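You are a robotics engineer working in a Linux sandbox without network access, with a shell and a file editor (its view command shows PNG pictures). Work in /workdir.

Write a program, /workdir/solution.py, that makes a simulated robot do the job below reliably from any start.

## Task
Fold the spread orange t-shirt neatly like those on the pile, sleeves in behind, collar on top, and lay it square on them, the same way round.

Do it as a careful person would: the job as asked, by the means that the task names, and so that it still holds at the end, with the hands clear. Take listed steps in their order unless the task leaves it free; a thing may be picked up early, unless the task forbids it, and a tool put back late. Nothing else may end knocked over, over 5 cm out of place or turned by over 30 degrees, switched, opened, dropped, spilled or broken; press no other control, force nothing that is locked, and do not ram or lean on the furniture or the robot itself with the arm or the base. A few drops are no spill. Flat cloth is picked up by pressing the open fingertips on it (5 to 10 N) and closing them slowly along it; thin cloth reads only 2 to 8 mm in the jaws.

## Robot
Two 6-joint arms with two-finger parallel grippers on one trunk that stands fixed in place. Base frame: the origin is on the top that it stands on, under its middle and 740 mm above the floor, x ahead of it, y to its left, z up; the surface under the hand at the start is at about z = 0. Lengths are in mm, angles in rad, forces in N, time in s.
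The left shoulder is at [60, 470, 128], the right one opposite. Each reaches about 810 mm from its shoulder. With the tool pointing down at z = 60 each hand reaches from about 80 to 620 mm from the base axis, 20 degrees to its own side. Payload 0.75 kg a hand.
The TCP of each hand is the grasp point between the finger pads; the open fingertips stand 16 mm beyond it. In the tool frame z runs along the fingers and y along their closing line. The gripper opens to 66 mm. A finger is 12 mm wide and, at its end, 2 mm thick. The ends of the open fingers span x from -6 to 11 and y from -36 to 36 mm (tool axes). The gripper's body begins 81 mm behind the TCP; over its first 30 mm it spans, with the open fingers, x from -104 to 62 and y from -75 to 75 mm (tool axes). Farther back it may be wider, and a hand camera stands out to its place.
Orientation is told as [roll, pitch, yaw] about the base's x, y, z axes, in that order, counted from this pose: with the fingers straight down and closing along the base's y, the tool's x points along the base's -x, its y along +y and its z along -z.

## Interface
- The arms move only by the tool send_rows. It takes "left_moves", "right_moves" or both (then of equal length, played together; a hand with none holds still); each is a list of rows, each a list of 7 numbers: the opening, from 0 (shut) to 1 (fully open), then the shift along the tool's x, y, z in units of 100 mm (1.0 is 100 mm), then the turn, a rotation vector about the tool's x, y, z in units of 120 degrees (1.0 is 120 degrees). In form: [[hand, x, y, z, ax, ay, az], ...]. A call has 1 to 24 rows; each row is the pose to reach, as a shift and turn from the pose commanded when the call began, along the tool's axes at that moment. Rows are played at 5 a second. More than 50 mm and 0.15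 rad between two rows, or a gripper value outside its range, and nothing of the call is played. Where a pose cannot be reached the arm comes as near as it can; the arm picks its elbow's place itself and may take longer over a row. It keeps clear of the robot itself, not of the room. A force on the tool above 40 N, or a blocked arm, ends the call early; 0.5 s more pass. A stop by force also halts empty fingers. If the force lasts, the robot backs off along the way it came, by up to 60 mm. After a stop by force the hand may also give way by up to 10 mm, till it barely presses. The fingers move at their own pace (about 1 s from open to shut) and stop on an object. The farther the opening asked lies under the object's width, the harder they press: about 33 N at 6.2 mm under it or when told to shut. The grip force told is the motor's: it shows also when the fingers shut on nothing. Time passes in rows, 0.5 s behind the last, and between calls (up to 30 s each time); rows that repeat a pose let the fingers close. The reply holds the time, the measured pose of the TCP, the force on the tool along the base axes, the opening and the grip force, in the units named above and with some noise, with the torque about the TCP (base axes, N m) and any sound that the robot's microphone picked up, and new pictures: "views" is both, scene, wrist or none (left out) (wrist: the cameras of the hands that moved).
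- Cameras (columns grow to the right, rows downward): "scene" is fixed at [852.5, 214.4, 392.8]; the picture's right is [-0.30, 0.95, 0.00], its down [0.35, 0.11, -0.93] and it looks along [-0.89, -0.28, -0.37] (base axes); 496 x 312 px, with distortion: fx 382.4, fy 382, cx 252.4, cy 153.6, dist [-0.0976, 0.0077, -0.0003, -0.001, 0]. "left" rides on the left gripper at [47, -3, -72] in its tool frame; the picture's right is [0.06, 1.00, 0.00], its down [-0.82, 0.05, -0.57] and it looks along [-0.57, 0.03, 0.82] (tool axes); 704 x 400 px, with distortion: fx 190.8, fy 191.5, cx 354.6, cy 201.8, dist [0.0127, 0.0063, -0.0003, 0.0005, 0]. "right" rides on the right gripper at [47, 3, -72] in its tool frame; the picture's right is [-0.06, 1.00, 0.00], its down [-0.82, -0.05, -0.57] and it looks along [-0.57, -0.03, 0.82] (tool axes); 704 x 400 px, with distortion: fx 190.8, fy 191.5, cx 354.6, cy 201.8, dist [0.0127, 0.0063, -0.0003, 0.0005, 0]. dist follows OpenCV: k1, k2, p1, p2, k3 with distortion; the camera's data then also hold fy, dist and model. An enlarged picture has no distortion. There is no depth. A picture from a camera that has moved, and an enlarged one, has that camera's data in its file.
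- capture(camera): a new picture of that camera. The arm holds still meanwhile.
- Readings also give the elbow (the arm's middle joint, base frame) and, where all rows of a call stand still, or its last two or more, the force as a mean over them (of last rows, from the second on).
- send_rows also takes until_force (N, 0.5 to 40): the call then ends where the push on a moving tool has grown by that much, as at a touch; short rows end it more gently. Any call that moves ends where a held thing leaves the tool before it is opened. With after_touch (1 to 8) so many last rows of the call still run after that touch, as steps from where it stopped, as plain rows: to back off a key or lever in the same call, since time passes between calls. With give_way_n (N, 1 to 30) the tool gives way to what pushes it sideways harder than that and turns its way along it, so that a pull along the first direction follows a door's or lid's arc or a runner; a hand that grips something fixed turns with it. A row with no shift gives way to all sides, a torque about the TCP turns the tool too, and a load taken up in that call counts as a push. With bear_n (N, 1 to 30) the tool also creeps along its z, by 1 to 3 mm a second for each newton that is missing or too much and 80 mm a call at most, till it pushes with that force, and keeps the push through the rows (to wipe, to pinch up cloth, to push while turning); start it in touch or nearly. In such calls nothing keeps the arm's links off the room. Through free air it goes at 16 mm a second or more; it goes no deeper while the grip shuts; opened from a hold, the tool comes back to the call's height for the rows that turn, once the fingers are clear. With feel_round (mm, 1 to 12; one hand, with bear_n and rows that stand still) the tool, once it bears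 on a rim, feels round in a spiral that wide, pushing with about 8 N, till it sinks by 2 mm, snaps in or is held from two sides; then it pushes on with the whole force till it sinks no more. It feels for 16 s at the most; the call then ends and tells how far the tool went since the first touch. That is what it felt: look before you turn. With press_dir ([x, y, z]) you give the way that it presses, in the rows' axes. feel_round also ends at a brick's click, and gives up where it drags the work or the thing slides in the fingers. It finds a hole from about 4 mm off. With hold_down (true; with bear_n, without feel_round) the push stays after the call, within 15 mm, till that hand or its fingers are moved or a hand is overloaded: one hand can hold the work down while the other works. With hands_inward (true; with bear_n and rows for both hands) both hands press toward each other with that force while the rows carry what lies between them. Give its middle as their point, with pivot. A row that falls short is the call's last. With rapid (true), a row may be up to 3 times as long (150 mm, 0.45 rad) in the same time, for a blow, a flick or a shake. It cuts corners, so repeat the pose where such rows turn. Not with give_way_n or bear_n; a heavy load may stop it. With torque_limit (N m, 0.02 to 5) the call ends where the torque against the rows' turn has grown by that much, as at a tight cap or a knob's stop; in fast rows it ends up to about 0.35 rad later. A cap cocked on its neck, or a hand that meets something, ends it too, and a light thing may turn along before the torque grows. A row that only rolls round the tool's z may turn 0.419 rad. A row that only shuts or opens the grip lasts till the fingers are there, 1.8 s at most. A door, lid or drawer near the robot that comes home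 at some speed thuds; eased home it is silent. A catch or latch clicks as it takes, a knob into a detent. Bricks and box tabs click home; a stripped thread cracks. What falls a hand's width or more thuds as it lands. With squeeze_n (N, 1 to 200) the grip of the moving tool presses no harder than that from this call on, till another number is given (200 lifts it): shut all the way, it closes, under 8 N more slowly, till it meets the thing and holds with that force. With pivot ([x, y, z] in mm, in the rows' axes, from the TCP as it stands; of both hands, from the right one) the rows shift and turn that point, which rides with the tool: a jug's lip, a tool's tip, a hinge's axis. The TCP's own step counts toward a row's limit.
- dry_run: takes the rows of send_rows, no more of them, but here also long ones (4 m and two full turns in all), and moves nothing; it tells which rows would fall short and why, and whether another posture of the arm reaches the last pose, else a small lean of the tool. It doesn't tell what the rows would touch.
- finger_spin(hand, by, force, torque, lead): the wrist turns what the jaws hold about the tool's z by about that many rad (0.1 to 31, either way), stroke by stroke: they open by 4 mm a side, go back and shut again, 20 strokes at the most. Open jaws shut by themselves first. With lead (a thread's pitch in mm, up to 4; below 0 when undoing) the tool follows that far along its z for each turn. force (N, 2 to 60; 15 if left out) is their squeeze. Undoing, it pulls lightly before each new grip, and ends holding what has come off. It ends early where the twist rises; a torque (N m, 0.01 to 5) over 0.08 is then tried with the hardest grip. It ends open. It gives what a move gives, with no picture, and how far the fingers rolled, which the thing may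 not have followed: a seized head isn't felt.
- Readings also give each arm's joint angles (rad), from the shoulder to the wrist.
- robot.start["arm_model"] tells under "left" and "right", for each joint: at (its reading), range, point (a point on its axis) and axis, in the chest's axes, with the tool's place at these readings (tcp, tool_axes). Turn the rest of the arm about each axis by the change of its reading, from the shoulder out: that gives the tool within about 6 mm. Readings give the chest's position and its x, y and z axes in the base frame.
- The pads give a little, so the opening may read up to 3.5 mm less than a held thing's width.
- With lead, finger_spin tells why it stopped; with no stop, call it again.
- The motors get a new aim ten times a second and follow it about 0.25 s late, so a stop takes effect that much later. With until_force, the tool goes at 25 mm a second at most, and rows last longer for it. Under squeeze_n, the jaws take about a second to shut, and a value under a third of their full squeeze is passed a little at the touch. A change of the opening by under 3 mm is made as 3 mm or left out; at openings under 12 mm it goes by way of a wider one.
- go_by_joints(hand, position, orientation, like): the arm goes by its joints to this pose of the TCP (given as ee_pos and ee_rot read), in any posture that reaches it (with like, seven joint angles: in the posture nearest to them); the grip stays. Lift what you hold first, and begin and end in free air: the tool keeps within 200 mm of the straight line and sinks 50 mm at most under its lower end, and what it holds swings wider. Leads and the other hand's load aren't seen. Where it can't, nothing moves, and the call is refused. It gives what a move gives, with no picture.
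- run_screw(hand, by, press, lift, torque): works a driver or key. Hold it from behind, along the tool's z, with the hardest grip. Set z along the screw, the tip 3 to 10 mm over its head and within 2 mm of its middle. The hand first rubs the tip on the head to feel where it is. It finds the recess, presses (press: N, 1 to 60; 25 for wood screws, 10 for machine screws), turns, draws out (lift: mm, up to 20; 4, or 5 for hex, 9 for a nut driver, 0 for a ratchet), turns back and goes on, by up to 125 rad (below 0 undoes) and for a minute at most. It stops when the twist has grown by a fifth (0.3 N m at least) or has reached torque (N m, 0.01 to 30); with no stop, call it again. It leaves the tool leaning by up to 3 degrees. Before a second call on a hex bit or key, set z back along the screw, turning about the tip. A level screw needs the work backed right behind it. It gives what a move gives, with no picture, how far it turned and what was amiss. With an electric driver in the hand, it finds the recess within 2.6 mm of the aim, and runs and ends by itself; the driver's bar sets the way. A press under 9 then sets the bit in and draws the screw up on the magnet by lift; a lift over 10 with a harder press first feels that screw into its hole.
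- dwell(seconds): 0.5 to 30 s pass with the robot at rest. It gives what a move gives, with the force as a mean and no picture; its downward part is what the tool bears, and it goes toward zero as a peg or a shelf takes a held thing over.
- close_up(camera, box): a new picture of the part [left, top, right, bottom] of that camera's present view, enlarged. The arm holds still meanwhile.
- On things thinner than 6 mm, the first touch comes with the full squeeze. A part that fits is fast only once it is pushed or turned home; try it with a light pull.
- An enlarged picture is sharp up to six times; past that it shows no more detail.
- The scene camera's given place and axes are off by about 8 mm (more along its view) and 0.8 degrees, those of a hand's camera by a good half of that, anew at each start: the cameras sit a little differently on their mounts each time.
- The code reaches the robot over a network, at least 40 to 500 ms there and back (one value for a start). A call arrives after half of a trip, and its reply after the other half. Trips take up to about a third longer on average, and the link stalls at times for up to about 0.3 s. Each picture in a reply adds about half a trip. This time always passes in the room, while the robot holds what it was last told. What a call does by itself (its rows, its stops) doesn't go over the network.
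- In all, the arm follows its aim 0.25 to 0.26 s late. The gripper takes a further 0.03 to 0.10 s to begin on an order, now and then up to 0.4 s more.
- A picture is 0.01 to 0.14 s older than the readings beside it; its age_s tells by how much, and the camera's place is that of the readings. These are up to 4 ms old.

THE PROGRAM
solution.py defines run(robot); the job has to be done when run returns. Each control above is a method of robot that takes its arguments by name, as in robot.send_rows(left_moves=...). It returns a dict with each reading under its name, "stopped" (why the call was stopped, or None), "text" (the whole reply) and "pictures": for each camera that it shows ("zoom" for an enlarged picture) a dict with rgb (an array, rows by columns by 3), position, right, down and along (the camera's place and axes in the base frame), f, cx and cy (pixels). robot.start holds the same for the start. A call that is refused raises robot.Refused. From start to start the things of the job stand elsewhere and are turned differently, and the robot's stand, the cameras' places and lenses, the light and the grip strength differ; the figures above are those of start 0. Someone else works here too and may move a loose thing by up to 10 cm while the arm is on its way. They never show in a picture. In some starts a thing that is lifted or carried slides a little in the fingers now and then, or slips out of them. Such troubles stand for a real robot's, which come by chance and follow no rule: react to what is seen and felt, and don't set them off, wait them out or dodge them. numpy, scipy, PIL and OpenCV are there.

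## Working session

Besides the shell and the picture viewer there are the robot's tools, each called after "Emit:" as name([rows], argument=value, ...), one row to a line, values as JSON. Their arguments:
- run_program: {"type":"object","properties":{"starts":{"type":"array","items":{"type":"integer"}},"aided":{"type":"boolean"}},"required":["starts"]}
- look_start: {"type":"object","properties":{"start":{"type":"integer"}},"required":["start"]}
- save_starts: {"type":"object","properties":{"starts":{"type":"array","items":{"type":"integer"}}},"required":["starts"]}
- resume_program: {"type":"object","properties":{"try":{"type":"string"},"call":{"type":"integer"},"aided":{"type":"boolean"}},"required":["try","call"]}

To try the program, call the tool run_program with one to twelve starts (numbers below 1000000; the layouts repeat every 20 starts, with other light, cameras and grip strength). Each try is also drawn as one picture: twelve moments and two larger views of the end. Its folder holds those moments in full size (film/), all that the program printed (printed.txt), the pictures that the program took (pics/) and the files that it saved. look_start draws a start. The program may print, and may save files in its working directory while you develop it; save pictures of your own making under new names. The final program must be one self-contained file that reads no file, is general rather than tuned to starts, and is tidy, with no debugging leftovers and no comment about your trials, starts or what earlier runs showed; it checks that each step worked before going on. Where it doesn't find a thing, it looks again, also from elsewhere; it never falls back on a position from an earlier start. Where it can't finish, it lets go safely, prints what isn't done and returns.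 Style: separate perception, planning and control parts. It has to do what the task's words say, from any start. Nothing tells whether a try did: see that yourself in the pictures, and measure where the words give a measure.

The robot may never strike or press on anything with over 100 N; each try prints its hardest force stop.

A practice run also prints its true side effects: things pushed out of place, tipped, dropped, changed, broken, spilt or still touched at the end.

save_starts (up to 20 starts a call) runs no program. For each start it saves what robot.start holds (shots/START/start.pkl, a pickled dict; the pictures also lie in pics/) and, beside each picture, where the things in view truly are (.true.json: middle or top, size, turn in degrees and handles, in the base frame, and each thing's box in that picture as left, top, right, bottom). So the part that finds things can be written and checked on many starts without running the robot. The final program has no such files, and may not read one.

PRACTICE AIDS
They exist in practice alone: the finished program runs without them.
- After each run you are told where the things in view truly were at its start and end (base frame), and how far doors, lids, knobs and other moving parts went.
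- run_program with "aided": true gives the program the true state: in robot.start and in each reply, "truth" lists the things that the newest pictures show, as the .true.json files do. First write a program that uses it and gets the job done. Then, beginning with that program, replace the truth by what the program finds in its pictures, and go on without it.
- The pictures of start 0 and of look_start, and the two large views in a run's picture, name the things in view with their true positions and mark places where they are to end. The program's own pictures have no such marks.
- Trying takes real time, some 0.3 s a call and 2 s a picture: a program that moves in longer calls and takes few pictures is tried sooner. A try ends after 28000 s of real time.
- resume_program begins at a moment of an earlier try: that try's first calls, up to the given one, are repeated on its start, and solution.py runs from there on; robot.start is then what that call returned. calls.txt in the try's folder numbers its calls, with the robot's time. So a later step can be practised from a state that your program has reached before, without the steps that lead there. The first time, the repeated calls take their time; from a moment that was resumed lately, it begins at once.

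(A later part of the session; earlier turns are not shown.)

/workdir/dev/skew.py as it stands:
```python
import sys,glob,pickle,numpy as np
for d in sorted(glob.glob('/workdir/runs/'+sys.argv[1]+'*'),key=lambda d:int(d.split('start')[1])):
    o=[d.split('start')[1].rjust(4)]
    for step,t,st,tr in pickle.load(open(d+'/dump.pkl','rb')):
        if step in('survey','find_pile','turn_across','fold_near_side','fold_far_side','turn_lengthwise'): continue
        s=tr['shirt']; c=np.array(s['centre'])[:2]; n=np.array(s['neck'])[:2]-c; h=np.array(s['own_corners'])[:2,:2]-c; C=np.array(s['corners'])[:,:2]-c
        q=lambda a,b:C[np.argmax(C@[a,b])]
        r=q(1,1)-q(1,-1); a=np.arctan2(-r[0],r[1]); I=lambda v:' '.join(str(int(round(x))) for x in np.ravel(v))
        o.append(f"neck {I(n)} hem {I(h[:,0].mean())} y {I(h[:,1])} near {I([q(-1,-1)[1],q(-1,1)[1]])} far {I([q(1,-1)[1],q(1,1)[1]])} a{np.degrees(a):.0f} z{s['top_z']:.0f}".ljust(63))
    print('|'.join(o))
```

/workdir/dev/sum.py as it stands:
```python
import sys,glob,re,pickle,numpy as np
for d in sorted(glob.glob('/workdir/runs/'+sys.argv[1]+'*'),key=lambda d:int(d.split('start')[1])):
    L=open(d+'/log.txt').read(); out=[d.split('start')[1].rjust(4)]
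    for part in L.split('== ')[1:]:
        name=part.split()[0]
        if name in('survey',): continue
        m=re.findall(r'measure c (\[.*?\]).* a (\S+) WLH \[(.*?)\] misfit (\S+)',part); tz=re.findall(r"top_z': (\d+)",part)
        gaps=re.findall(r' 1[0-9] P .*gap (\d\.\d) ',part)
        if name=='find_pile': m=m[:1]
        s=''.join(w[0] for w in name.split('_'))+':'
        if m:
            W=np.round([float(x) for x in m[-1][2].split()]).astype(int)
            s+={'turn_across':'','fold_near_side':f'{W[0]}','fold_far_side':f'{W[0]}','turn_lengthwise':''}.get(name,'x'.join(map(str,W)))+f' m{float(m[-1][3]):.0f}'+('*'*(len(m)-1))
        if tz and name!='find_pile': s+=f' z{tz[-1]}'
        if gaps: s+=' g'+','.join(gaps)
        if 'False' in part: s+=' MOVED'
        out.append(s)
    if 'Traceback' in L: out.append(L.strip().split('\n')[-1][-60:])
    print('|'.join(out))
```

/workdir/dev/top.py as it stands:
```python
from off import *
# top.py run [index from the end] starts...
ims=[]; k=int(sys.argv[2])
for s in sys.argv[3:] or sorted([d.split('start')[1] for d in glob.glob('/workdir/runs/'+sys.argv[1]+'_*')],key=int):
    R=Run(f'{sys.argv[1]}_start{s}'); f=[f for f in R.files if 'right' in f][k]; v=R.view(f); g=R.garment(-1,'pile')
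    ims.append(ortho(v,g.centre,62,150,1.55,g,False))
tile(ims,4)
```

Emit:
run_program(starts=[5,8,9,10,12,13,15,16,19,40,11,14], aided=true)

```text
start 5: the program ran to its end; ended at 205 s after 70 calls; force stops 0; side effects: none; picture: runs/032_start5/film.png
truly, at the start (base frame, mm): orange t-shirt middle [352.0, 139.0, 2.0], its own corners (two of the hem, then the upper outer ends) [[577.0, 314.0, 2.0], [590.0, -18.0, 2.0], [247.0, -118.0, 3.0], [227.0, 386.0, 3.0]], the middle of its top edge [149.0, 131.0, 2.0], 100% lying open; folded orange t-shirt middle [437.0, -297.0, 31.0], turned 91.0 degrees; folded orange t-shirt middle [439.0, -300.0, 10.0], turned 89.0 degrees
truly, at the end (base frame, mm): orange t-shirt middle [438.0, -296.0, 54.0], its own corners (two of the hem, then the upper outer ends) [[344.0, -334.0, 52.0], [335.0, -263.0, 51.0], [419.0, -323.0, 63.0], [468.0, -312.0, 47.0]], the middle of its top edge [333.0, -309.0, 50.0], 27% lying open; folded orange t-shirt middle [437.0, -297.0, 31.0], turned 91.0 degrees; folded orange t-shirt middle [439.0, -300.0, 10.0], turned 89.0 degrees
lost from sight"):
                   ~~~~~~~~^^^^^^^^^^^^^^^^^^^^^^^^^^^^^^^^^
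  File "solution.py", line 37, in attempts
    raise Trouble(failure)
<run_path>.Trouble: the shirt was lost from sight

start 8: the program ran to its end; ended at 191 s after 66 calls; force stops 0; side effects: none; picture: runs/032_start8/film.png
truly, at the start (base frame, mm): orange t-shirt middle [385.0, 120.0, 2.0], its own corners (two of the hem, then the upper outer ends) [[611.0, 294.0, 2.0], [622.0, -39.0, 2.0], [278.0, -136.0, 3.0], [262.0, 368.0, 3.0]], the middle of its top edge [182.0, 113.0, 2.0], 100% lying open; folded orange t-shirt middle [437.0, -297.0, 31.0], turned 91.0 degrees; folded orange t-shirt middle [439.0, -300.0, 10.0], turned 89.0 degrees
truly, at the end (base frame, mm): orange t-shirt middle [432.0, -301.0, 55.0], its own corners (two of the hem, then the upper outer ends) [[335.0, -337.0, 48.0], [333.0, -277.0, 52.0], [410.0, -330.0, 60.0], [426.0, -301.0, 47.0]], the middle of its top edge [329.0, -311.0, 46.0], 27% lying open; folded orange t-shirt middle [437.0, -297.0, 31.0], turned 91.0 degrees; folded orange t-shirt middle [439.0, -300.0, 10.0], turned 89.0 degrees

start 9: the program ran to its end; ended at 187 s after 66 calls; force stops 0; side effects: none; picture: runs/032_start9/film.png
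truly, at the start (base frame, mm): orange t-shirt middle [331.0, 111.0, 2.0], its own corners (two of the hem, then the upper outer ends) [[539.0, 306.0, 2.0], [582.0, -24.0, 2.0], [250.0, -154.0, 3.0], [185.0, 347.0, 3.0]], the middle of its top edge [130.0, 85.0, 2.0], 100% lying open; folded orange t-shirt middle [437.0, -297.0, 31.0], turned 91.0 degrees; folded orange t-shirt middle [439.0, -300.0, 10.0], turned 89.0 degrees
truly, at the end (base frame, mm): orange t-shirt middle [438.0, -287.0, 54.0], its own corners (two of the hem, then the upper outer ends) [[339.0, -342.0, 58.0], [330.0, -257.0, 51.0], [423.0, -313.0, 52.0], [439.0, -295.0, 46.0]], the middle of its top edge [335.0, -291.0, 53.0], 27% lying open; folded orange t-shirt middle [437.0, -297.0, 31.0], turned 91.0 degrees; folded orange t-shirt middle [439.0, -300.0, 10.0], turned 89.0 degrees

start 10: the program ran to its end; ended at 198 s after 65 calls; force stops 0; side effects: none; picture: runs/032_start10/film.png
truly, at the start (base frame, mm): orange t-shirt middle [332.0, 112.0, 2.0], its own corners (two of the hem, then the upper outer ends) [[581.0, 251.0, 2.0], [543.0, -80.0, 2.0], [189.0, -126.0, 3.0], [246.0, 375.0, 3.0]], the middle of its top edge [130.0, 135.0, 2.0], 100% lying open; folded orange t-shirt middle [437.0, -297.0, 31.0], turned 91.0 degrees; folded orange t-shirt middle [439.0, -300.0, 10.0], turned 89.0 degrees
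truly, at the end (base frame, mm): orange t-shirt middle [438.0, -296.0, 55.0], its own corners (two of the hem, then the upper outer ends) [[341.0, -330.0, 54.0], [339.0, -259.0, 51.0], [412.0, -323.0, 59.0], [449.0, -303.0, 47.0]], the middle of its top edge [329.0, -306.0, 46.0], 27% lying open; folded orange t-shirt middle [437.0, -297.0, 31.0], turned 91.0 degrees; folded orange t-shirt middle [439.0, -300.0, 10.0], turned 89.0 degrees

start 12: the program ran to its end; ended at 166 s after 65 calls; force stops 0; side effects: none; picture: runs/032_start12/film.png
truly, at the start (base frame, mm): orange t-shirt middle [365.0, 117.0, 2.0], its own corners (two of the hem, then the upper outer ends) [[605.0, 271.0, 2.0], [587.0, -61.0, 2.0], [237.0, -129.0, 3.0], [263.0, 375.0, 3.0]], the middle of its top edge [162.0, 128.0, 2.0], 100% lying open; folded orange t-shirt middle [437.0, -297.0, 31.0], turned 91.0 degrees; folded orange t-shirt middle [439.0, -300.0, 10.0], turned 89.0 degrees
truly, at the end (base frame, mm): orange t-shirt middle [440.0, -297.0, 55.0], its own corners (two of the hem, then the upper outer ends) [[342.0, -338.0, 54.0], [337.0, -270.0, 51.0], [423.0, -322.0, 51.0], [426.0, -264.0, 50.0]], the middle of its top edge [337.0, -306.0, 50.0], 26% lying open; folded orange t-shirt middle [437.0, -297.0, 31.0], turned 91.0 degrees; folded orange t-shirt middle [439.0, -300.0, 10.0], turned 89.0 degrees

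start 13: the program ran to its end; ended at 187 s after 71 calls; force stops 0; side effects: none; picture: runs/032_start13/film.png
truly, at the start (base frame, mm): orange t-shirt middle [332.0, 110.0, 2.0], its own corners (two of the hem, then the upper outer ends) [[551.0, 292.0, 2.0], [575.0, -40.0, 2.0], [235.0, -150.0, 3.0], [199.0, 353.0, 3.0]], the middle of its top edge [130.0, 95.0, 2.0], 100% lying open; folded orange t-shirt middle [437.0, -297.0, 31.0], turned 91.0 degrees; folded orange t-shirt middle [439.0, -300.0, 10.0], turned 89.0 degrees
truly, at the end (base frame, mm): orange t-shirt middle [438.0, -292.0, 54.0], its own corners (two of the hem, then the upper outer ends) [[345.0, -343.0, 50.0], [340.0, -256.0, 51.0], [415.0, -342.0, 56.0], [410.0, -246.0, 51.0]], the middle of its top edge [332.0, -304.0, 45.0], 28% lying open; folded orange t-shirt middle [437.0, -297.0, 31.0], turned 91.0 degrees; folded orange t-shirt middle [439.0, -300.0, 10.0], turned 89.0 degrees
lost from sight"):
                   ~~~~~~~~^^^^^^^^^^^^^^^^^^^^^^^^^^^^^^^^^
  File "solution.py", line 37, in attempts
    raise Trouble(failure)
<run_path>.Trouble: the shirt was lost from sight

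start 15: the program ran to its end; ended at 196 s after 66 calls; force stops 0; side effects: none; picture: runs/032_start15/film.png
truly, at the start (base frame, mm): orange t-shirt middle [353.0, 155.0, 2.0], its own corners (two of the hem, then the upper outer ends) [[564.0, 347.0, 2.0], [602.0, 17.0, 2.0], [268.0, -109.0, 3.0], [210.0, 393.0, 3.0]], the middle of its top edge [151.0, 132.0, 2.0], 100% lying open; folded orange t-shirt middle [437.0, -297.0, 31.0], turned 91.0 degrees; folded orange t-shirt middle [439.0, -300.0, 10.0], turned 89.0 degrees
truly, at the end (base frame, mm): orange t-shirt middle [434.0, -301.0, 55.0], its own corners (two of the hem, then the upper outer ends) [[340.0, -336.0, 55.0], [341.0, -289.0, 51.0], [420.0, -338.0, 57.0], [437.0, -322.0, 46.0]], the middle of its top edge [328.0, -314.0, 48.0], 27% lying open; folded orange t-shirt middle [437.0, -297.0, 31.0], turned 91.0 degrees; folded orange t-shirt middle [439.0, -300.0, 10.0], turned 89.0 degrees

start 16: the program ran to its end; ended at 169 s after 65 calls; force stops 0; side effects: none; picture: runs/032_start16/film.png
truly, at the start (base frame, mm): orange t-shirt middle [352.0, 106.0, 2.0], its own corners (two of the hem, then the upper outer ends) [[584.0, 272.0, 2.0], [583.0, -61.0, 2.0], [237.0, -146.0, 3.0], [237.0, 359.0, 3.0]], the middle of its top edge [149.0, 106.0, 2.0], 100% lying open; folded orange t-shirt middle [437.0, -297.0, 31.0], turned 91.0 degrees; folded orange t-shirt middle [439.0, -300.0, 10.0], turned 89.0 degrees
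truly, at the end (base frame, mm): orange t-shirt middle [437.0, -298.0, 55.0], its own corners (two of the hem, then the upper outer ends) [[338.0, -331.0, 52.0], [346.0, -280.0, 56.0], [425.0, -325.0, 54.0], [435.0, -287.0, 46.0]], the middle of its top edge [333.0, -311.0, 48.0], 27% lying open; folded orange t-shirt middle [437.0, -303.0, 31.0], turned 92.0 degrees

start 19: the program ran to its end; ended at 187 s after 71 calls; force stops 0; side effects: none; picture: runs/032_start19/film.png
truly, at the start (base frame, mm): orange t-shirt middle [363.0, 143.0, 2.0], its own corners (two of the hem, then the upper outer ends) [[578.0, 331.0, 2.0], [609.0, -1.0, 2.0], [272.0, -118.0, 3.0], [225.0, 384.0, 3.0]], the middle of its top edge [161.0, 125.0, 2.0], 100% lying open; folded orange t-shirt middle [437.0, -297.0, 31.0], turned 91.0 degrees; folded orange t-shirt middle [439.0, -300.0, 10.0], turned 89.0 degrees
truly, at the end (base frame, mm): orange t-shirt middle [439.0, -297.0, 54.0], its own corners (two of the hem, then the upper outer ends) [[341.0, -342.0, 54.0], [339.0, -262.0, 51.0], [423.0, -323.0, 58.0], [444.0, -309.0, 46.0]], the middle of its top edge [335.0, -313.0, 49.0], 27% lying open; folded orange t-shirt middle [437.0, -299.0, 31.0], turned 91.0 degrees
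lost from sight"):
                   ~~~~~~~~^^^^^^^^^^^^^^^^^^^^^^^^^^^^^^^^^
  File "solution.py", line 37, in attempts
    raise Trouble(failure)
<run_path>.Trouble: the shirt was lost from sight

start 40: the program ran to its end; ended at 169 s after 65 calls; force stops 0; side effects: none; picture: runs/032_start40/film.png
truly, at the start (base frame, mm): orange t-shirt middle [374.0, 69.0, 2.0], its own corners (two of the hem, then the upper outer ends) [[608.0, 232.0, 2.0], [603.0, -101.0, 2.0], [255.0, -181.0, 3.0], [263.0, 323.0, 3.0]], the middle of its top edge [171.0, 72.0, 2.0], 100% lying open; folded orange t-shirt middle [437.0, -347.0, 31.0], turned 91.0 degrees; folded orange t-shirt middle [439.0, -350.0, 10.0], turned 89.0 degrees
truly, at the end (base frame, mm): orange t-shirt middle [442.0, -337.0, 53.0], its own corners (two of the hem, then the upper outer ends) [[341.0, -384.0, 57.0], [343.0, -298.0, 51.0], [425.0, -359.0, 52.0], [458.0, -337.0, 46.0]], the middle of its top edge [331.0, -349.0, 47.0], 27% lying open; folded orange t-shirt middle [437.0, -354.0, 31.0], turned 91.0 degrees; folded orange t-shirt middle [439.0, -351.0, 10.0], turned 89.0 degrees

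start 11: the program ran to its end; ended at 167 s after 66 calls; force stops 0; side effects: none; picture: runs/032_start11/film.png
truly, at the start (base frame, mm): orange t-shirt middle [345.0, 103.0, 2.0], its own corners (two of the hem, then the upper outer ends) [[572.0, 276.0, 2.0], [581.0, -57.0, 2.0], [237.0, -153.0, 3.0], [223.0, 352.0, 3.0]], the middle of its top edge [142.0, 97.0, 2.0], 100% lying open; folded orange t-shirt middle [437.0, -297.0, 31.0], turned 91.0 degrees; folded orange t-shirt middle [439.0, -300.0, 10.0], turned 89.0 degrees
truly, at the end (base frame, mm): orange t-shirt middle [437.0, -298.0, 55.0], its own corners (two of the hem, then the upper outer ends) [[341.0, -330.0, 55.0], [335.0, -268.0, 52.0], [418.0, -320.0, 52.0], [425.0, -282.0, 46.0]], the middle of its top edge [334.0, -303.0, 52.0], 27% lying open; folded orange t-shirt middle [437.0, -300.0, 31.0], turned 91.0 degrees; folded orange t-shirt middle [439.0, -300.0, 10.0], turned 89.0 degrees

start 14: the program ran to its end; ended at 170 s after 65 calls; force stops 0; side effects: none; picture: runs/032_start14/film.png
truly, at the start (base frame, mm): orange t-shirt middle [367.0, 160.0, 2.0], its own corners (two of the hem, then the upper outer ends) [[615.0, 300.0, 2.0], [579.0, -31.0, 2.0], [225.0, -79.0, 3.0], [281.0, 423.0, 3.0]], the middle of its top edge [165.0, 182.0, 2.0], 100% lying open; folded orange t-shirt middle [437.0, -297.0, 31.0], turned 91.0 degrees; folded orange t-shirt middle [439.0, -300.0, 10.0], turned 89.0 degrees
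truly, at the end (base frame, mm): orange t-shirt middle [444.0, -292.0, 55.0], its own corners (two of the hem, then the upper outer ends) [[343.0, -327.0, 60.0], [335.0, -258.0, 51.0], [438.0, -321.0, 58.0], [426.0, -262.0, 51.0]], the middle of its top edge [341.0, -306.0, 56.0], 26% lying open; folded orange t-shirt middle [437.0, -297.0, 31.0], turned 91.0 degrees; folded orange t-shirt middle [439.0, -300.0, 10.0], turned 89.0 degrees
```

```bash
cd /workdir; python3 dev/sum.py 032; python3 dev/skew.py 032 | cut -d'|' -f1,2,4; for s in 5 16 40; do grep -A40 "== lay" runs/032_start$s/log.txt | grep -E "search| 19 -| 7 -" | cut -c1-120; done; cd dev; python3 top.py 032 -2
```

```text
   5|fp:179x218x34 m13|ta: m2 z7|fns:188 m4 z29 g3.1,3.1|ffs:178 m4 z38 g2.8,3.1|tl: m4 z37|fih:182x202x19 m11 z44 g4.9,3.8|ba:183x209x18 m6 z40|lop:180x215x33 m10 g6.3|<run_path>.Trouble: the shirt was lost from sight
   8|fp:178x215x34 m12|ta: m4 z8|fns:187 m4 z25 g3.1,5.2|ffs:181 m6 z29 g4.2,3.1|tl: m6 z30|fih:190x221x16 m8 z36 g4.5,5.2|ba:194x224x5 m7 z33|lop:190x226x47 m10* z76 g6.6
   9|fp:179x218x30 m14|ta: m7 z8|fns:186 m3 z28 g4.8,3.2|ffs:182 m3 z29 g4.8,6.4|tl: m5 z29|fih:197x206x18 m9 z36 g4.8,3.2|ba:198x210x12 m8 z35|lop:195x206x59 m20* z79 g6.8
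  10|fp:177x212x36 m9|ta: m9 z7|fns:175 m4 z26 g4.1,5.3|ffs:175 m4 z36 g3.2,5.2|tl: m9 z35|fih:185x216x20 m10 z36 g4.2,4.4|ba:183x218x21 m8 z34|lop:189x215x56 m20* z77 g4.9
  11|fp:176x216x35 m11|ta: m7 z7|fns:170 m6 z30 g3.0,3.0|ffs:176 m6 z34 g3.0,2.6|tl: m4 z29|fih:192x217x11 m6 z36 g4.6,6.3|ba:195x221x3 m6 z32|lop:185x214x57 m14* z79 g6.3
  12|fp:178x214x34 m13|ta: m8 z9|fns:177 m6 z23 g3.1,3.4|ffs:178 m8 z26 g4.4,6.3|tl: m6 z25|fih:190x214x16 m5 z38 g4.4,3.8|ba:188x212x16 m6 z35|lop:186x205x62 m19* z81 g6.7
  13|fp:180x212x31 m24|ta: m6 z7|fns:181 m8 z23 g3.2,5.0|ffs:187 m6 z24 g3.2,5.0|tl: m6 z24|fih:186x214x19 m7 z38 g3.6,3.4|ba:190x219x8 m7 z38|lop:181x215x31 m10 g6.6|<run_path>.Trouble: the shirt was lost from sight
  14|fp:175x214x40 m14|ta: m7 z8|fns:188 m4 z27 g4.1,3.0|ffs:187 m4 z31 g4.8,3.3|tl: m6 z31|fih:185x212x19 m8 z38 g2.2,3.3|ba:185x214x18 m9 z37|lop:193x213x55 m20* z80 g5.5
  15|fp:180x214x33 m12|ta: m9 z9|fns:182 m3 z30 g3.2,3.2|ffs:179 m3 z27 g3.2,3.0|tl: m4 z26|fih:183x215x18 m10 z37 g4.3,4.3|ba:187x221x10 m14 z34|lop:184x218x61 m14* z78 g5.1
  16|fp:179x215x33 m11|ta: m8 z8|fns:180 m6 z27 g3.4,3.4|ffs:179 m6 z32 g4.7,3.8|tl: m5 z29|fih:193x220x8 m14 z38 g4.3,3.4|ba:194x223x2 m14 z36|lop:187x216x54 m12* z74 g7.0
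  19|fp:178x216x32 m13|ta: m7 z8|fns:183 m7 z23 g3.6,2.9|ffs:179 m7 z33 g4.3,5.8|tl: m6 z30|fih:185x216x19 m7 z39 g4.6,4.6|ba:186x214x16 m7 z33|lop:179x215x31 m11 g6.5|<run_path>.Trouble: the shirt was lost from sight
  40|fp:180x222x29 m7|ta: m6 z8|fns:184 m4 z23 g3.7,3.7|ffs:183 m4 z33 g3.1,3.4|tl: m6 z29|fih:191x216x18 m7 z37 g3.7,4.6|ba:191x219x14 m6 z37|lop:192x221x57 m13* z74 g5.8
   5|neck -102 -1 hem -100 y -27 30 near -95 85 far -88 91 a-1 z44  
   8|neck -108 4 hem -96 y -30 13 near -98 95 far -87 92 a1 z36     |neck -103 -10 hem -98 y -36 24 near -97 87 far -82 96 a1 z76   
   9|neck -101 3 hem -102 y -38 27 near -103 84 far -94 93 a1 z36   |neck -103 -4 hem -104 y -55 30 near -91 87 far -87 98 a1 z79   
  10|neck -112 -3 hem -99 y -30 34 near -98 91 far -88 90 a-0 z36   |neck -109 -10 hem -98 y -34 37 near -85 94 far -85 94 a-1 z77  
  11|neck -105 6 hem -95 y -27 13 near -94 93 far -85 92 a2 z36     |neck -103 -5 hem -99 y -32 30 near -92 86 far -87 91 a-0 z79   
  12|neck -107 3 hem -100 y -29 16 near -93 79 far -87 91 a-0 z38   |neck -103 -9 hem -100 y -41 27 near -92 87 far -80 98 a1 z81   
  13|neck -108 2 hem -97 y -37 34 near -100 89 far -88 96 a-1 z38   
  14|neck -103 -8 hem -105 y -29 35 near -98 85 far -83 96 a0 z38   |neck -103 -14 hem -105 y -35 34 near -97 85 far -79 98 a-1 z80 
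  15|neck -110 1 hem -96 y -24 15 near -91 83 far -84 93 a2 z37     |neck -106 -13 hem -94 y -35 12 near -98 79 far -74 103 a3 z78  
  16|neck -108 0 hem -96 y -32 14 near -98 85 far -85 93 a2 z38     |neck -104 -13 hem -95 y -33 18 near -97 82 far -83 94 a0 z74   
  19|neck -107 -6 hem -98 y -34 22 near -100 86 far -81 96 a2 z39   
  40|neck -108 0 hem -99 y -41 34 near -100 89 far -86 91 a2 z37    |neck -111 -12 hem -100 y -47 39 near -100 92 far -89 95 a0 z74 
search [ 333. -302.] 6.31 score 0.78 cpu 0.0
  171.2 r 19 - [435.1, -377.2, 56.8] err [-2.8, 5.3, 0.4] F [-0.2, 1.4, 0.9] gap 5.2 
  173.3 r 7 - [437.8, -437.1, 116.8] err [0.9, -0.2, 1.5] F [-0.3, 0.2, -1.3] gap 32.2 
search [ 311. -315.] 6.63 score 0.28 cpu 0.0
search [ 371. -186.] 0.07 score 0.11 cpu 0.0
search [ 316. -315.] 6.63 score 0.27 cpu 0.1
search [ 393. -154.] -0.23 score 0.10 cpu 0.0
search [ 316. -315.] 6.63 score 0.26 cpu 0.0
search [ 393. -154.] -0.23 score 0.10 cpu 0.0
search [ 321. -320.] 6.63 score 0.26 cpu 0.0
search [ 393. -154.] -0.23 score 0.11 cpu 0.0
search [ 343. -302.] 0.02 score 0.88 cpu 0.0
  160.0 r 19 - [442.2, -383.9, 57.3] err [-0.8, 4.4, 2.3] F [0.2, 0.3, -0.1] gap 5.2 
  162.1 r 7 - [443.8, -443.9, 117.3] err [-1.0, 1.7, 1.2] F [0.4, 0.5, -2.2] gap 32.2 
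search [ 340. -312.] 0.13 score 0.43 cpu 0.0
search [224.  22.] -0.57 score 0.12 cpu 0.0
search [ 349. -353.] 0.03 score 0.91 cpu 0.0
  160.0 r 19 - [449.7, -431.2, 53.2] err [-3.1, 6.5, -0.3] F [-0.7, 0.2, 2.5] gap 4.6 
  162.0 r 7 - [452.0, -491.2, 113.2] err [-1.3, -1.2, -2.6] F [0.3, 0.3, -1.5] gap 31.6 
search [ 341. -334.] 0.04 score 0.36 cpu 0.0
search [ 231. -133.] 0.66 score 0.13 cpu 0.0
```

View /tmp/a.png

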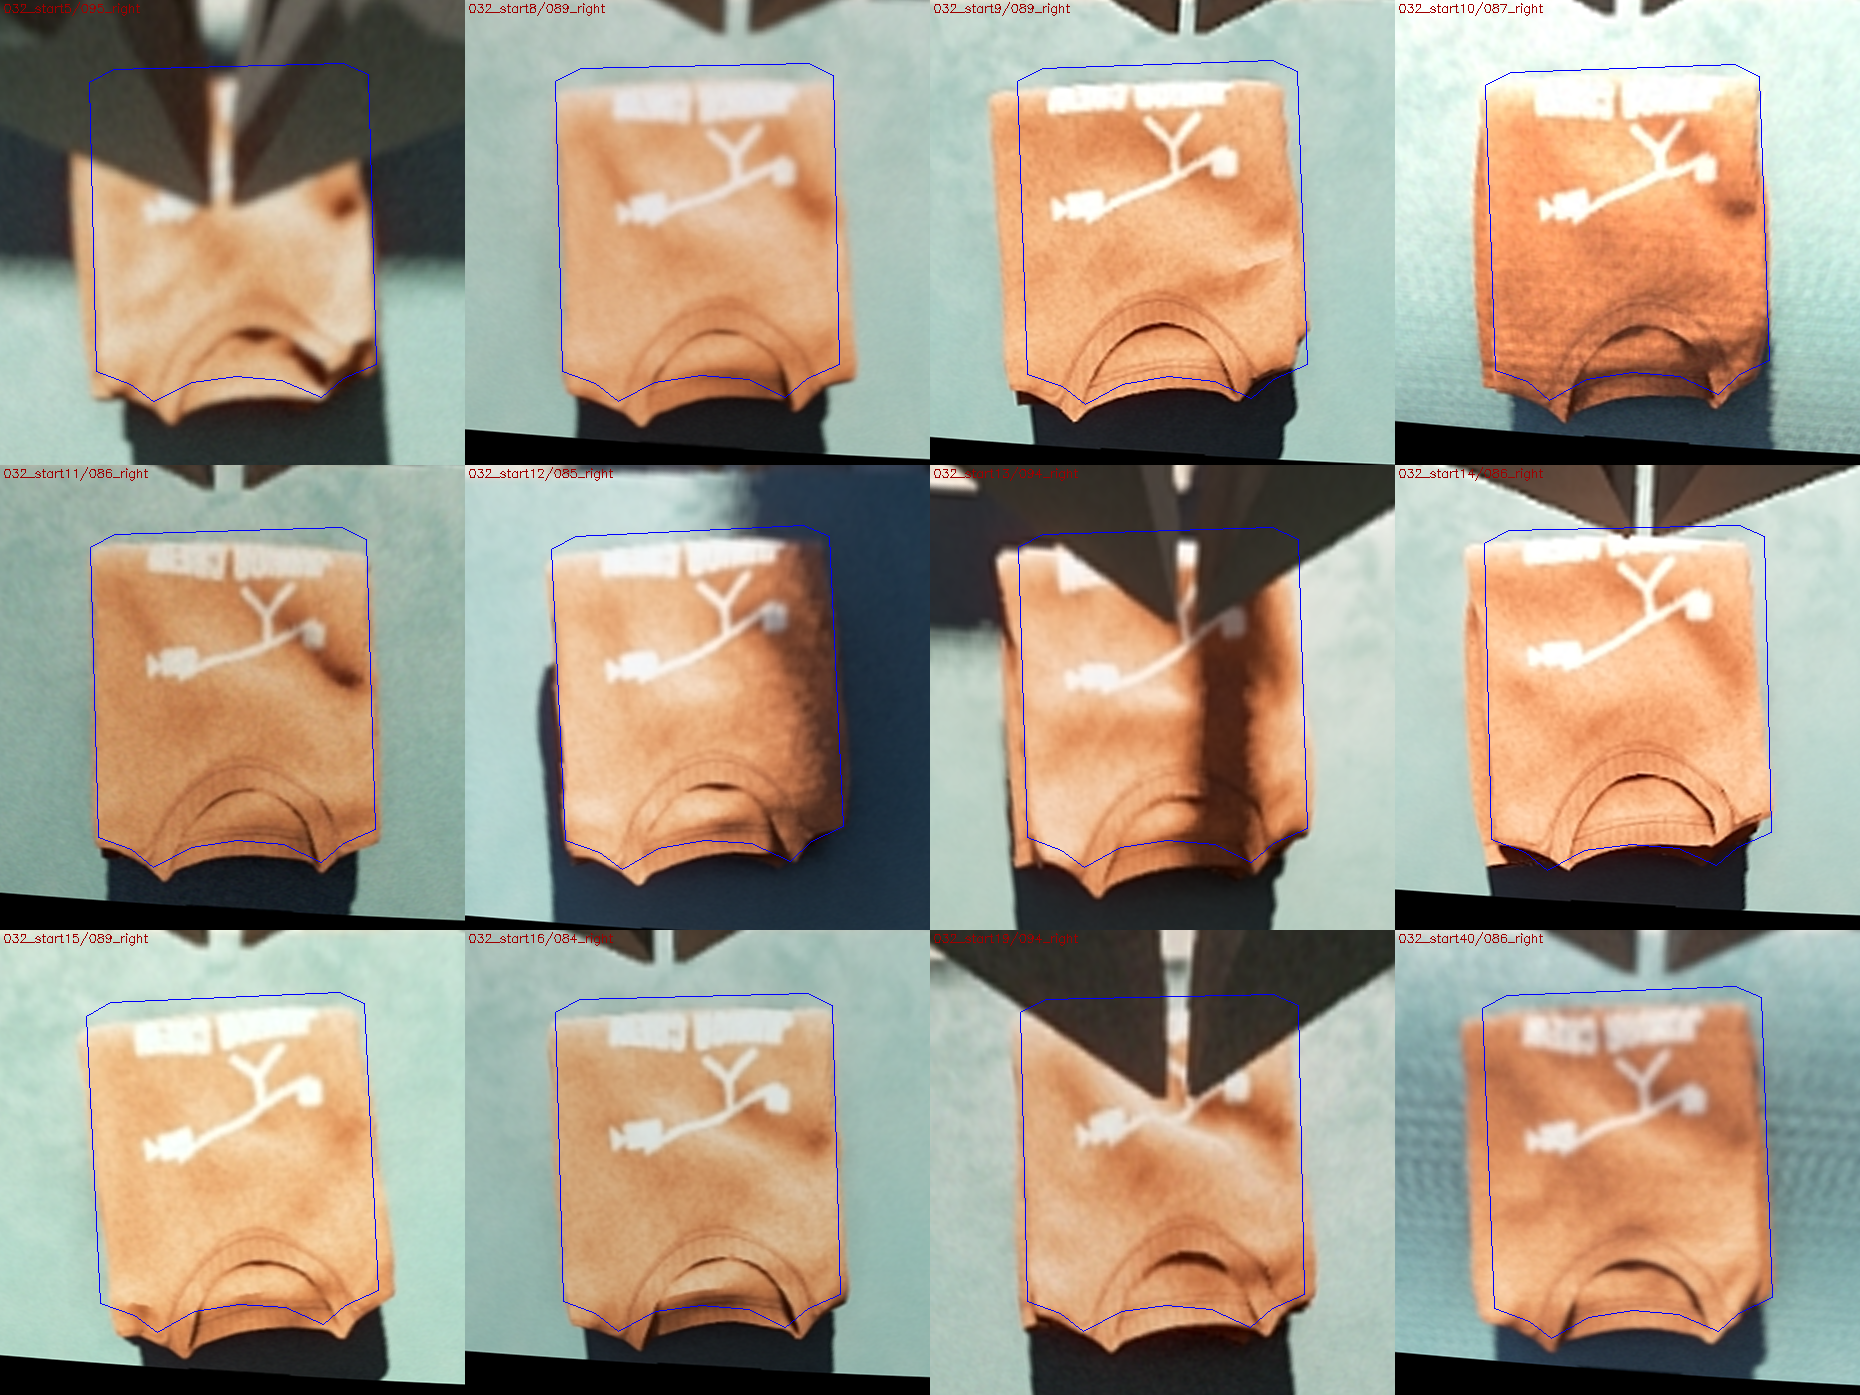

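```bash
cd /workdir && wc -l dev/main.py && sed -n 1,330p dev/main.py
```

```text
974 dev/main.py
"""Fold the spread t-shirt like those on the pile and lay it square on them.

The shirt lies back up. It is slid round so that both hands reach each side, the sides
and sleeves are folded in, and the collar half is folded over the hem half. The packet,
now face up, is slid beside the pile and drawn onto it by its side.

Lengths are in mm, angles in rad and places in the base frame.
"""
from collections import namedtuple
from contextlib import suppress
from itertools import repeat

import cv2
import numpy as np
from scipy.ndimage import map_coordinates
from scipy.optimize import least_squares
from scipy.spatial.transform import Rotation

SIDE = {"left": 1, "right": -1}
UP = np.array([0.0, 0.0, 1.0])
FINGERS_DOWN = np.diag([-1.0, 1.0, -1.0])
TCP_TO_TIP = 16.0
FULL_OPENING = 66.0


class Trouble(Exception):
    """A step did not work out."""


class CutShort(Trouble):
    """A move ended before its last row."""


def attempts(failure, count=4):
    """Count the tries at a step, and give up when they are spent."""
    yield from range(count)
    raise Trouble(failure)


# ======================================================================== geometry

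def turn_by(vector):
    return cv2.Rodrigues(np.asarray(vector, float))[0]


def turn_between(a, b):
    """Rotation vector, in the axes a, that turns them into the axes b."""
    return Rotation.from_matrix(a.T @ b).as_rotvec()


def wrap(angle):
    return (angle + np.pi) % (2 * np.pi) - np.pi


def heading(direction):
    return np.arctan2(direction[1], direction[0])


def at_height(xy, z=0.0):
    return np.array([xy[0], xy[1], z], float)


def tool_axes(yaw, pitch=0.0, lean=(0.0, 0.0)):
    """Fingers down, pitched about their closing line, then leant to point toward `lean`."""
    return (turn_by([lean[1], -lean[0], 0]) @ turn_by(yaw * UP) @ FINGERS_DOWN
            @ turn_by([0, -pitch, 0]))


class Pose(namedtuple("Pose", "tip axes")):
    """The point between the fingertips, and the tool's axes as columns."""

    def shifted(self, by):
        return Pose(self.tip + by, self.axes)

    def toward(self, other, share):
        return Pose(self.tip + share * (other.tip - self.tip),
                    self.axes @ turn_by(share * turn_between(self.axes, other.axes)))

    def rows_to(self, other, step):
        shift = other.tip - self.tip - TCP_TO_TIP * (other.axes - self.axes)[:, 2]
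        turn = turn_between(self.axes, other.axes)
        return 1 + int(max(np.linalg.norm(shift) / step, np.linalg.norm(turn) * 330 / step))


class Frame:
    """A shirt's place on the table: u runs from the neck to the hem, v across."""

    def __init__(self, origin, angle):
        self.origin, self.angle = np.asarray(origin, float), angle
        self.u = np.array([np.cos(angle), np.sin(angle)])
        self.v = np.array([-self.u[1], self.u[0]])

    @classmethod
    def placing(cls, local, point, angle):
        """The frame at this angle that has its point `local` at `point`."""
        return cls(point - cls((0, 0), angle).world(local), angle)

    def world(self, local):
        return self.origin + np.asarray(local, float) @ np.array([self.u, self.v])

    def local(self, world):
        return (np.asarray(world, float) - self.origin) @ np.array([self.u, self.v]).T


class Arm:
    """One arm's kinematics, with the errors of its joint readings and camera mount."""

    USUAL_ERRORS = np.r_[np.radians([0, 0.5, -0.35, 0, -0.7, 0]), np.zeros(6)]
    ERROR_SPREAD = np.r_[np.radians([0.8, 0.4, 0.5, 2, 1.6, 2]), [5] * 3, np.radians([0.5] * 3)]

    def __init__(self, model, chest):
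        self.shoulder, elbow, wrist = np.array(model["point"])[[1, 3, 5]] + chest
        self.upper = np.linalg.norm(elbow - self.shoulder)
        self.fore = np.linalg.norm(wrist - elbow)
        self.hand = np.linalg.norm(np.array(model["tcp"]) + chest - wrist) + TCP_TO_TIP
        self.errors = self.USUAL_ERRORS

    def forward(self, joints):
        waist, shoulder, elbow, roll, bend, spin = joints
        upper = turn_by(waist * UP) @ turn_by([0, shoulder, 0])
        fore = upper @ turn_by([0, elbow, 0])
        axes = fore @ turn_by(roll * UP) @ turn_by([0, bend, 0]) @ turn_by(spin * UP)
        return Pose(self.shoulder + (self.upper * upper + self.fore * fore + self.hand * axes) @ UP, axes)

    def inverse(self, pose):
        wrist = pose.tip - self.hand * pose.axes[:, 2] - self.shoulder
        a, b = self.upper, self.fore
        elbow = np.arccos(np.clip((wrist @ wrist - a * a - b * b) / (2 * a * b), -1, 1))
        shoulder = (np.arctan2(np.hypot(*wrist[:2]), wrist[2])
                    - np.arctan2(b * np.sin(elbow), a + b * np.cos(elbow)))
        rest = (turn_by(heading(wrist) * UP) @ turn_by([0, shoulder + elbow, 0])).T @ pose.axes
        return np.array([heading(wrist), shoulder, elbow, heading(rest[:, 2]),
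                         np.arccos(np.clip(rest[2, 2], -1, 1)), np.arctan2(rest[2, 1], -rest[2, 0])])

    def reaches(self, pose):
        """Whether the pose keeps off the joints' ends, a stretched arm or wrist and the trunk."""
        motor = pose.tip + np.array([(-104, -30, -127), (-104, 30, -127)]) @ pose.axes.T
        _, shoulder, elbow, roll, bend, spin = self.inverse(pose) - self.errors[:6]
        return (shoulder < 1.36 and 0.4 < elbow < 2.8 and 0.25 < bend < 2.12
                and max(abs(roll), abs(spin)) < 2.95 and np.hypot(*motor.T[:2]).min() > 50)


# ====================================================================== perception

# Proportions of half a t-shirt: neck, collar, shoulder, sleeve, armpit and hem.
HALF_SHIRT = np.array([(0, 0), (-4, 29), (-16, 54), (-4, 68), (31, 154), (96, 264),
                       (190, 204), (173, 167), (436, 166), (436, 0)], float)
# Half of what the fingers hide from a hand camera, in tangents of the viewing angle.
SHUT_FINGERS = np.array([(0.18, -0.3), (0.65, -0.04), (1.1, 0.04), (1.3, 1.2)])
OPEN_FINGERS = np.array([(0.5, -0.33), (2, -0.2), (2, 1.2)])
MAP_CORNER, MAP_SIZE = np.array([-60.0, -600.0]), np.array([800.0, 1200.0])


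class Shape(namedtuple("Shape", "half folded width length height")):
    """A shirt with the sides in `folded` (-1, 1) turned in to `width`, cut to `length`."""

    @property
    def top(self):
        return self.half[:, 0].min()

    @property
    def middle(self):
        return np.array([self.top + self.length / 2, 0])

    @property
    def is_packet(self):
        return self.length < 0.7 * np.ptp(self.half[:, 0])

    def side_in(self, side, width):
        return self._replace(folded=self.folded + (side,), width=width, height=self.height + 3)

    def halved(self):
        """Folded in half, the hem fills out the slope of the shoulders."""
        half = self.half.copy()
        half[:6, 0] = np.minimum(half[:6, 0], self.top + 11)
        return self._replace(half=half, length=self.length / 2 - 7, height=2.7 * self.height)

    def outline(self):
        end, edge = self.top + self.length, self.width / 2
        shoulder = np.interp(edge, self.half[3:6, 1], self.half[3:6, 0])
        spread = np.vstack([self.half[:-2], (end, self.half[-2, 1])])
        folded = np.vstack([self.half[:4], (shoulder, edge), (end - 8, edge), (end, edge - 16)])
        first, second = (folded if side in self.folded else spread for side in (1, -1))
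        return np.vstack([first, second[:0:-1] * [1, -1]])


class Garment(namedtuple("Garment", "shape frame contour")):
    """A shirt or a pile as seen: the fitted shape, its place and the real contour in it."""

    @property
    def centre(self):
        return self.frame.world(self.shape.middle)

    @property
    def border(self):
        return self.frame.world(self.contour)

    def lies_at(self, centre, angle, within, within_angle):
        return np.linalg.norm(self.centre - centre) < within and abs(wrap(angle - self.frame.angle)) < within_angle

    def side_at(self, u, side):
        """How far the cloth reaches to one side at this distance from the neck."""
        away = np.abs(self.contour[:, 0] - u)
        return np.max(side * self.contour[away < away.min() + 8, 1])

    def misfit(self):
        """How far the contour strays from the fitted shape."""
        return np.percentile(np.abs(outline_distance(self.contour, self.shape.outline())), 98)


class View:
    """A hand camera's picture, sorted into orange cloth (1), table (-1) and unknown (0)."""

    def __init__(self, arm, reading, picture, shut):
        self.arm, self.joints = arm, arm.inverse(reading)
        self.mount = Pose(reading.axes.T @ (picture["position"] - reading.tip),
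                          reading.axes.T @ np.array([picture[k] for k in ("right", "down", "along")]).T)
        self.focus = np.array([picture["f"], picture.get("fy", picture["f"])])
        self.centre = np.array([picture["cx"], picture["cy"]])
        self.lens = np.array(picture.get("dist", np.zeros(5)), float)

        rgb = cv2.GaussianBlur(np.asarray(picture["rgb"], np.float32), (0, 0), 0.8)
        red, green, blue = rgb.transpose(2, 0, 1)
        orange = red - 0.75 * green - 0.25 * blue
        warmth = orange / (rgb.max(axis=2) + 12)
        # The cloth tints deep shadows, and all colours pale as they get brighter.
        cloth = warmth > np.interp(green, [25, 45, 100, 200, 230, 255], [0.4, 0.26, 0.22, 0.1, 0.06, 0.01])
        table = warmth < np.interp(green, [170, 255], [-0.03, -0.003])
        half = SHUT_FINGERS if shut else OPEN_FINGERS
        fingers = np.vstack([half, half[::-1] * [-1, 1]]) * self.focus + self.centre
        clear = cv2.fillPoly(np.ones_like(orange), [fingers.astype(np.int32)], 0)
        self.kind = clear * cloth - clear * table
        edge, outward = self._edge_pixels(orange, red, clear)
        self.edge_rays = self._rays(np.vstack([edge, edge + outward]))

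    def _edge_pixels(self, orange, red, clear):
        """Pixels where the cloth ends, and the way out of it at each."""
        slope = np.dstack([cv2.Sobel(orange, cv2.CV_32F, *axis) for axis in ((1, 0), (0, 1))])
        rows, columns = np.argwhere(cv2.Canny(*cv2.split(np.int16(slope)), 30, 45, L2gradient=True))[::3].T
        pixels, outward = np.c_[columns, rows], -slope[rows, columns]
        outward /= np.linalg.norm(outward, axis=1, keepdims=True)
        steps = np.arange(-4, 4.1, 0.5)
        across = (pixels[:, None] + outward[:, None] * steps[:, None]).T[::-1]
        orange, red, clear, kind = (map_coordinates(layer, across, order=1) for layer in (orange, red, clear, self.kind))
        inside, outside = orange[:3].mean(axis=0), orange[-3:].mean(axis=0)
        share = np.clip((orange - outside) / np.maximum(inside - outside, 1), 0, 1)
        edge = pixels + outward * (share.sum(axis=0) - len(steps) / 2)[:, None] / 2
        # A white print outshines the cloth beside it, which the table does not.
        on_table = (kind[-2] < -0.5) & (red[-2] < red[1] + 2)
        on_shadow = (inside > 50) & (outside < 0.33 * inside) & (red[-2] < 0.6 * red[1]) & (clear[-2] > 0.5)
        keep = (kind[1] > 0.5) & (inside > 12) & (on_table | on_shadow)
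        return edge[keep], outward[keep]

    def _stretch(self, tangents):
        square = np.minimum((tangents ** 2).sum(axis=-1, keepdims=True), 8)
        return 1 + self.lens[0] * square + self.lens[1] * square ** 2

    def _rays(self, pixels):
        seen = tangents = (pixels - self.centre) / self.focus
        for _ in range(12):
            tangents = seen / self._stretch(tangents)
        return np.c_[tangents, np.ones(len(pixels))]

    def camera(self):
        tool = self.arm.forward(self.joints + self.arm.errors[:6])
        return (tool.tip + tool.axes @ (self.mount.tip + self.arm.errors[6:9]),
                tool.axes @ turn_by(self.arm.errors[9:]) @ self.mount.axes)

    def edges_at(self, z):
        """The cloth's edge points if they lie at height z, and their outward directions."""
        place, axes = self.camera()
        rays = self.edge_rays @ axes.T
        edge, beyond = np.vsplit(place[:2] + rays[:, :2] * (z - place[2]) / np.minimum(rays[:, 2:], -0.05), 2)
        return edge, (beyond - edge) / (np.linalg.norm(beyond - edge, axis=1, keepdims=True) + 1e-9)

    def map_at(self, z, cell):
        """What the picture shows of the level z, as a map indexed [y, x]."""
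        place, axes = self.camera()
        x, y = np.meshgrid(*(np.arange(a, a + b, cell) for a, b in zip(MAP_CORNER, MAP_SIZE)))
        seen = (np.dstack([x, y, np.full_like(x, z)]) - place) @ axes
        tangents = seen[..., :2] / np.maximum(seen[..., 2:], 1)
        pixels = (tangents * self._stretch(tangents) * self.focus + self.centre).astype(np.float32)
        steep = np.hypot(x - place[0], y - place[1]) < 2 * (place[2] - z)
        return cv2.remap(self.kind, pixels, None, cv2.INTER_NEAREST) * steep


def outline_distance(points, outline, outward=None):
    """Distance of points outside (+) or inside (-) an outline, from sides facing their way."""
    sides = np.roll(outline, -1, axis=0) - outline
    lengths = np.linalg.norm(sides, axis=1) + 1e-9
    along = sides / lengths[:, None]
    normals = along[:, ::-1] * [-1, 1]
    across = points @ normals.T - (outline * normals).sum(axis=1)
    ahead = points @ along.T - (outline * along).sum(axis=1)
    distance = np.hypot(across, ahead - np.clip(ahead, 0, lengths))
    if outward is not None:
        distance = distance + 200 * np.maximum(0.6 - outward @ normals.T, 0)
    nearest = np.arange(len(points)), distance.argmin(axis=1)
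    return np.copysign(distance[nearest], across[nearest])


def edge_misses(views, shape, frame):
    """How far each edge ray passes from the garment, taken as a slab of the shape's height."""
    misses = []
    for z in {2.5, shape.height}:
        points, outward = (np.vstack(part) for part in zip(*(view.edges_at(z) for view in views)))
        misses.append(outline_distance(points, frame.world(shape.outline()), outward))
    return np.min(misses, axis=0)


def robust_fit(misses, count, scales):
    """Unknowns, each in units of its expected spread, that bring most misses to zero."""
    unknowns = np.zeros(count)
    for scale in scales:
        def cost(x):
            miss = misses(x)
            return np.r_[miss / np.sqrt(1 + (miss / scale) ** 2) / 2, x]
        unknowns = least_squares(cost, unknowns, max_nfev=12, ftol=1e-4).x
    return unknowns


def search(views, shape, near=None, other=None, cell=5.0):
    """The frame in which the shape best covers cloth with table round it, and a score up to 1.

    The search may be kept near a frame, and told to disregard another garment.
    """
    seen = np.sign(sum(view.map_at(shape.height / 2, cell) for view in views)).astype(np.float32)
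    if other:
        seen[fill(other.border, cell) > 0] = 0
    outline = shape.outline() - shape.middle
```

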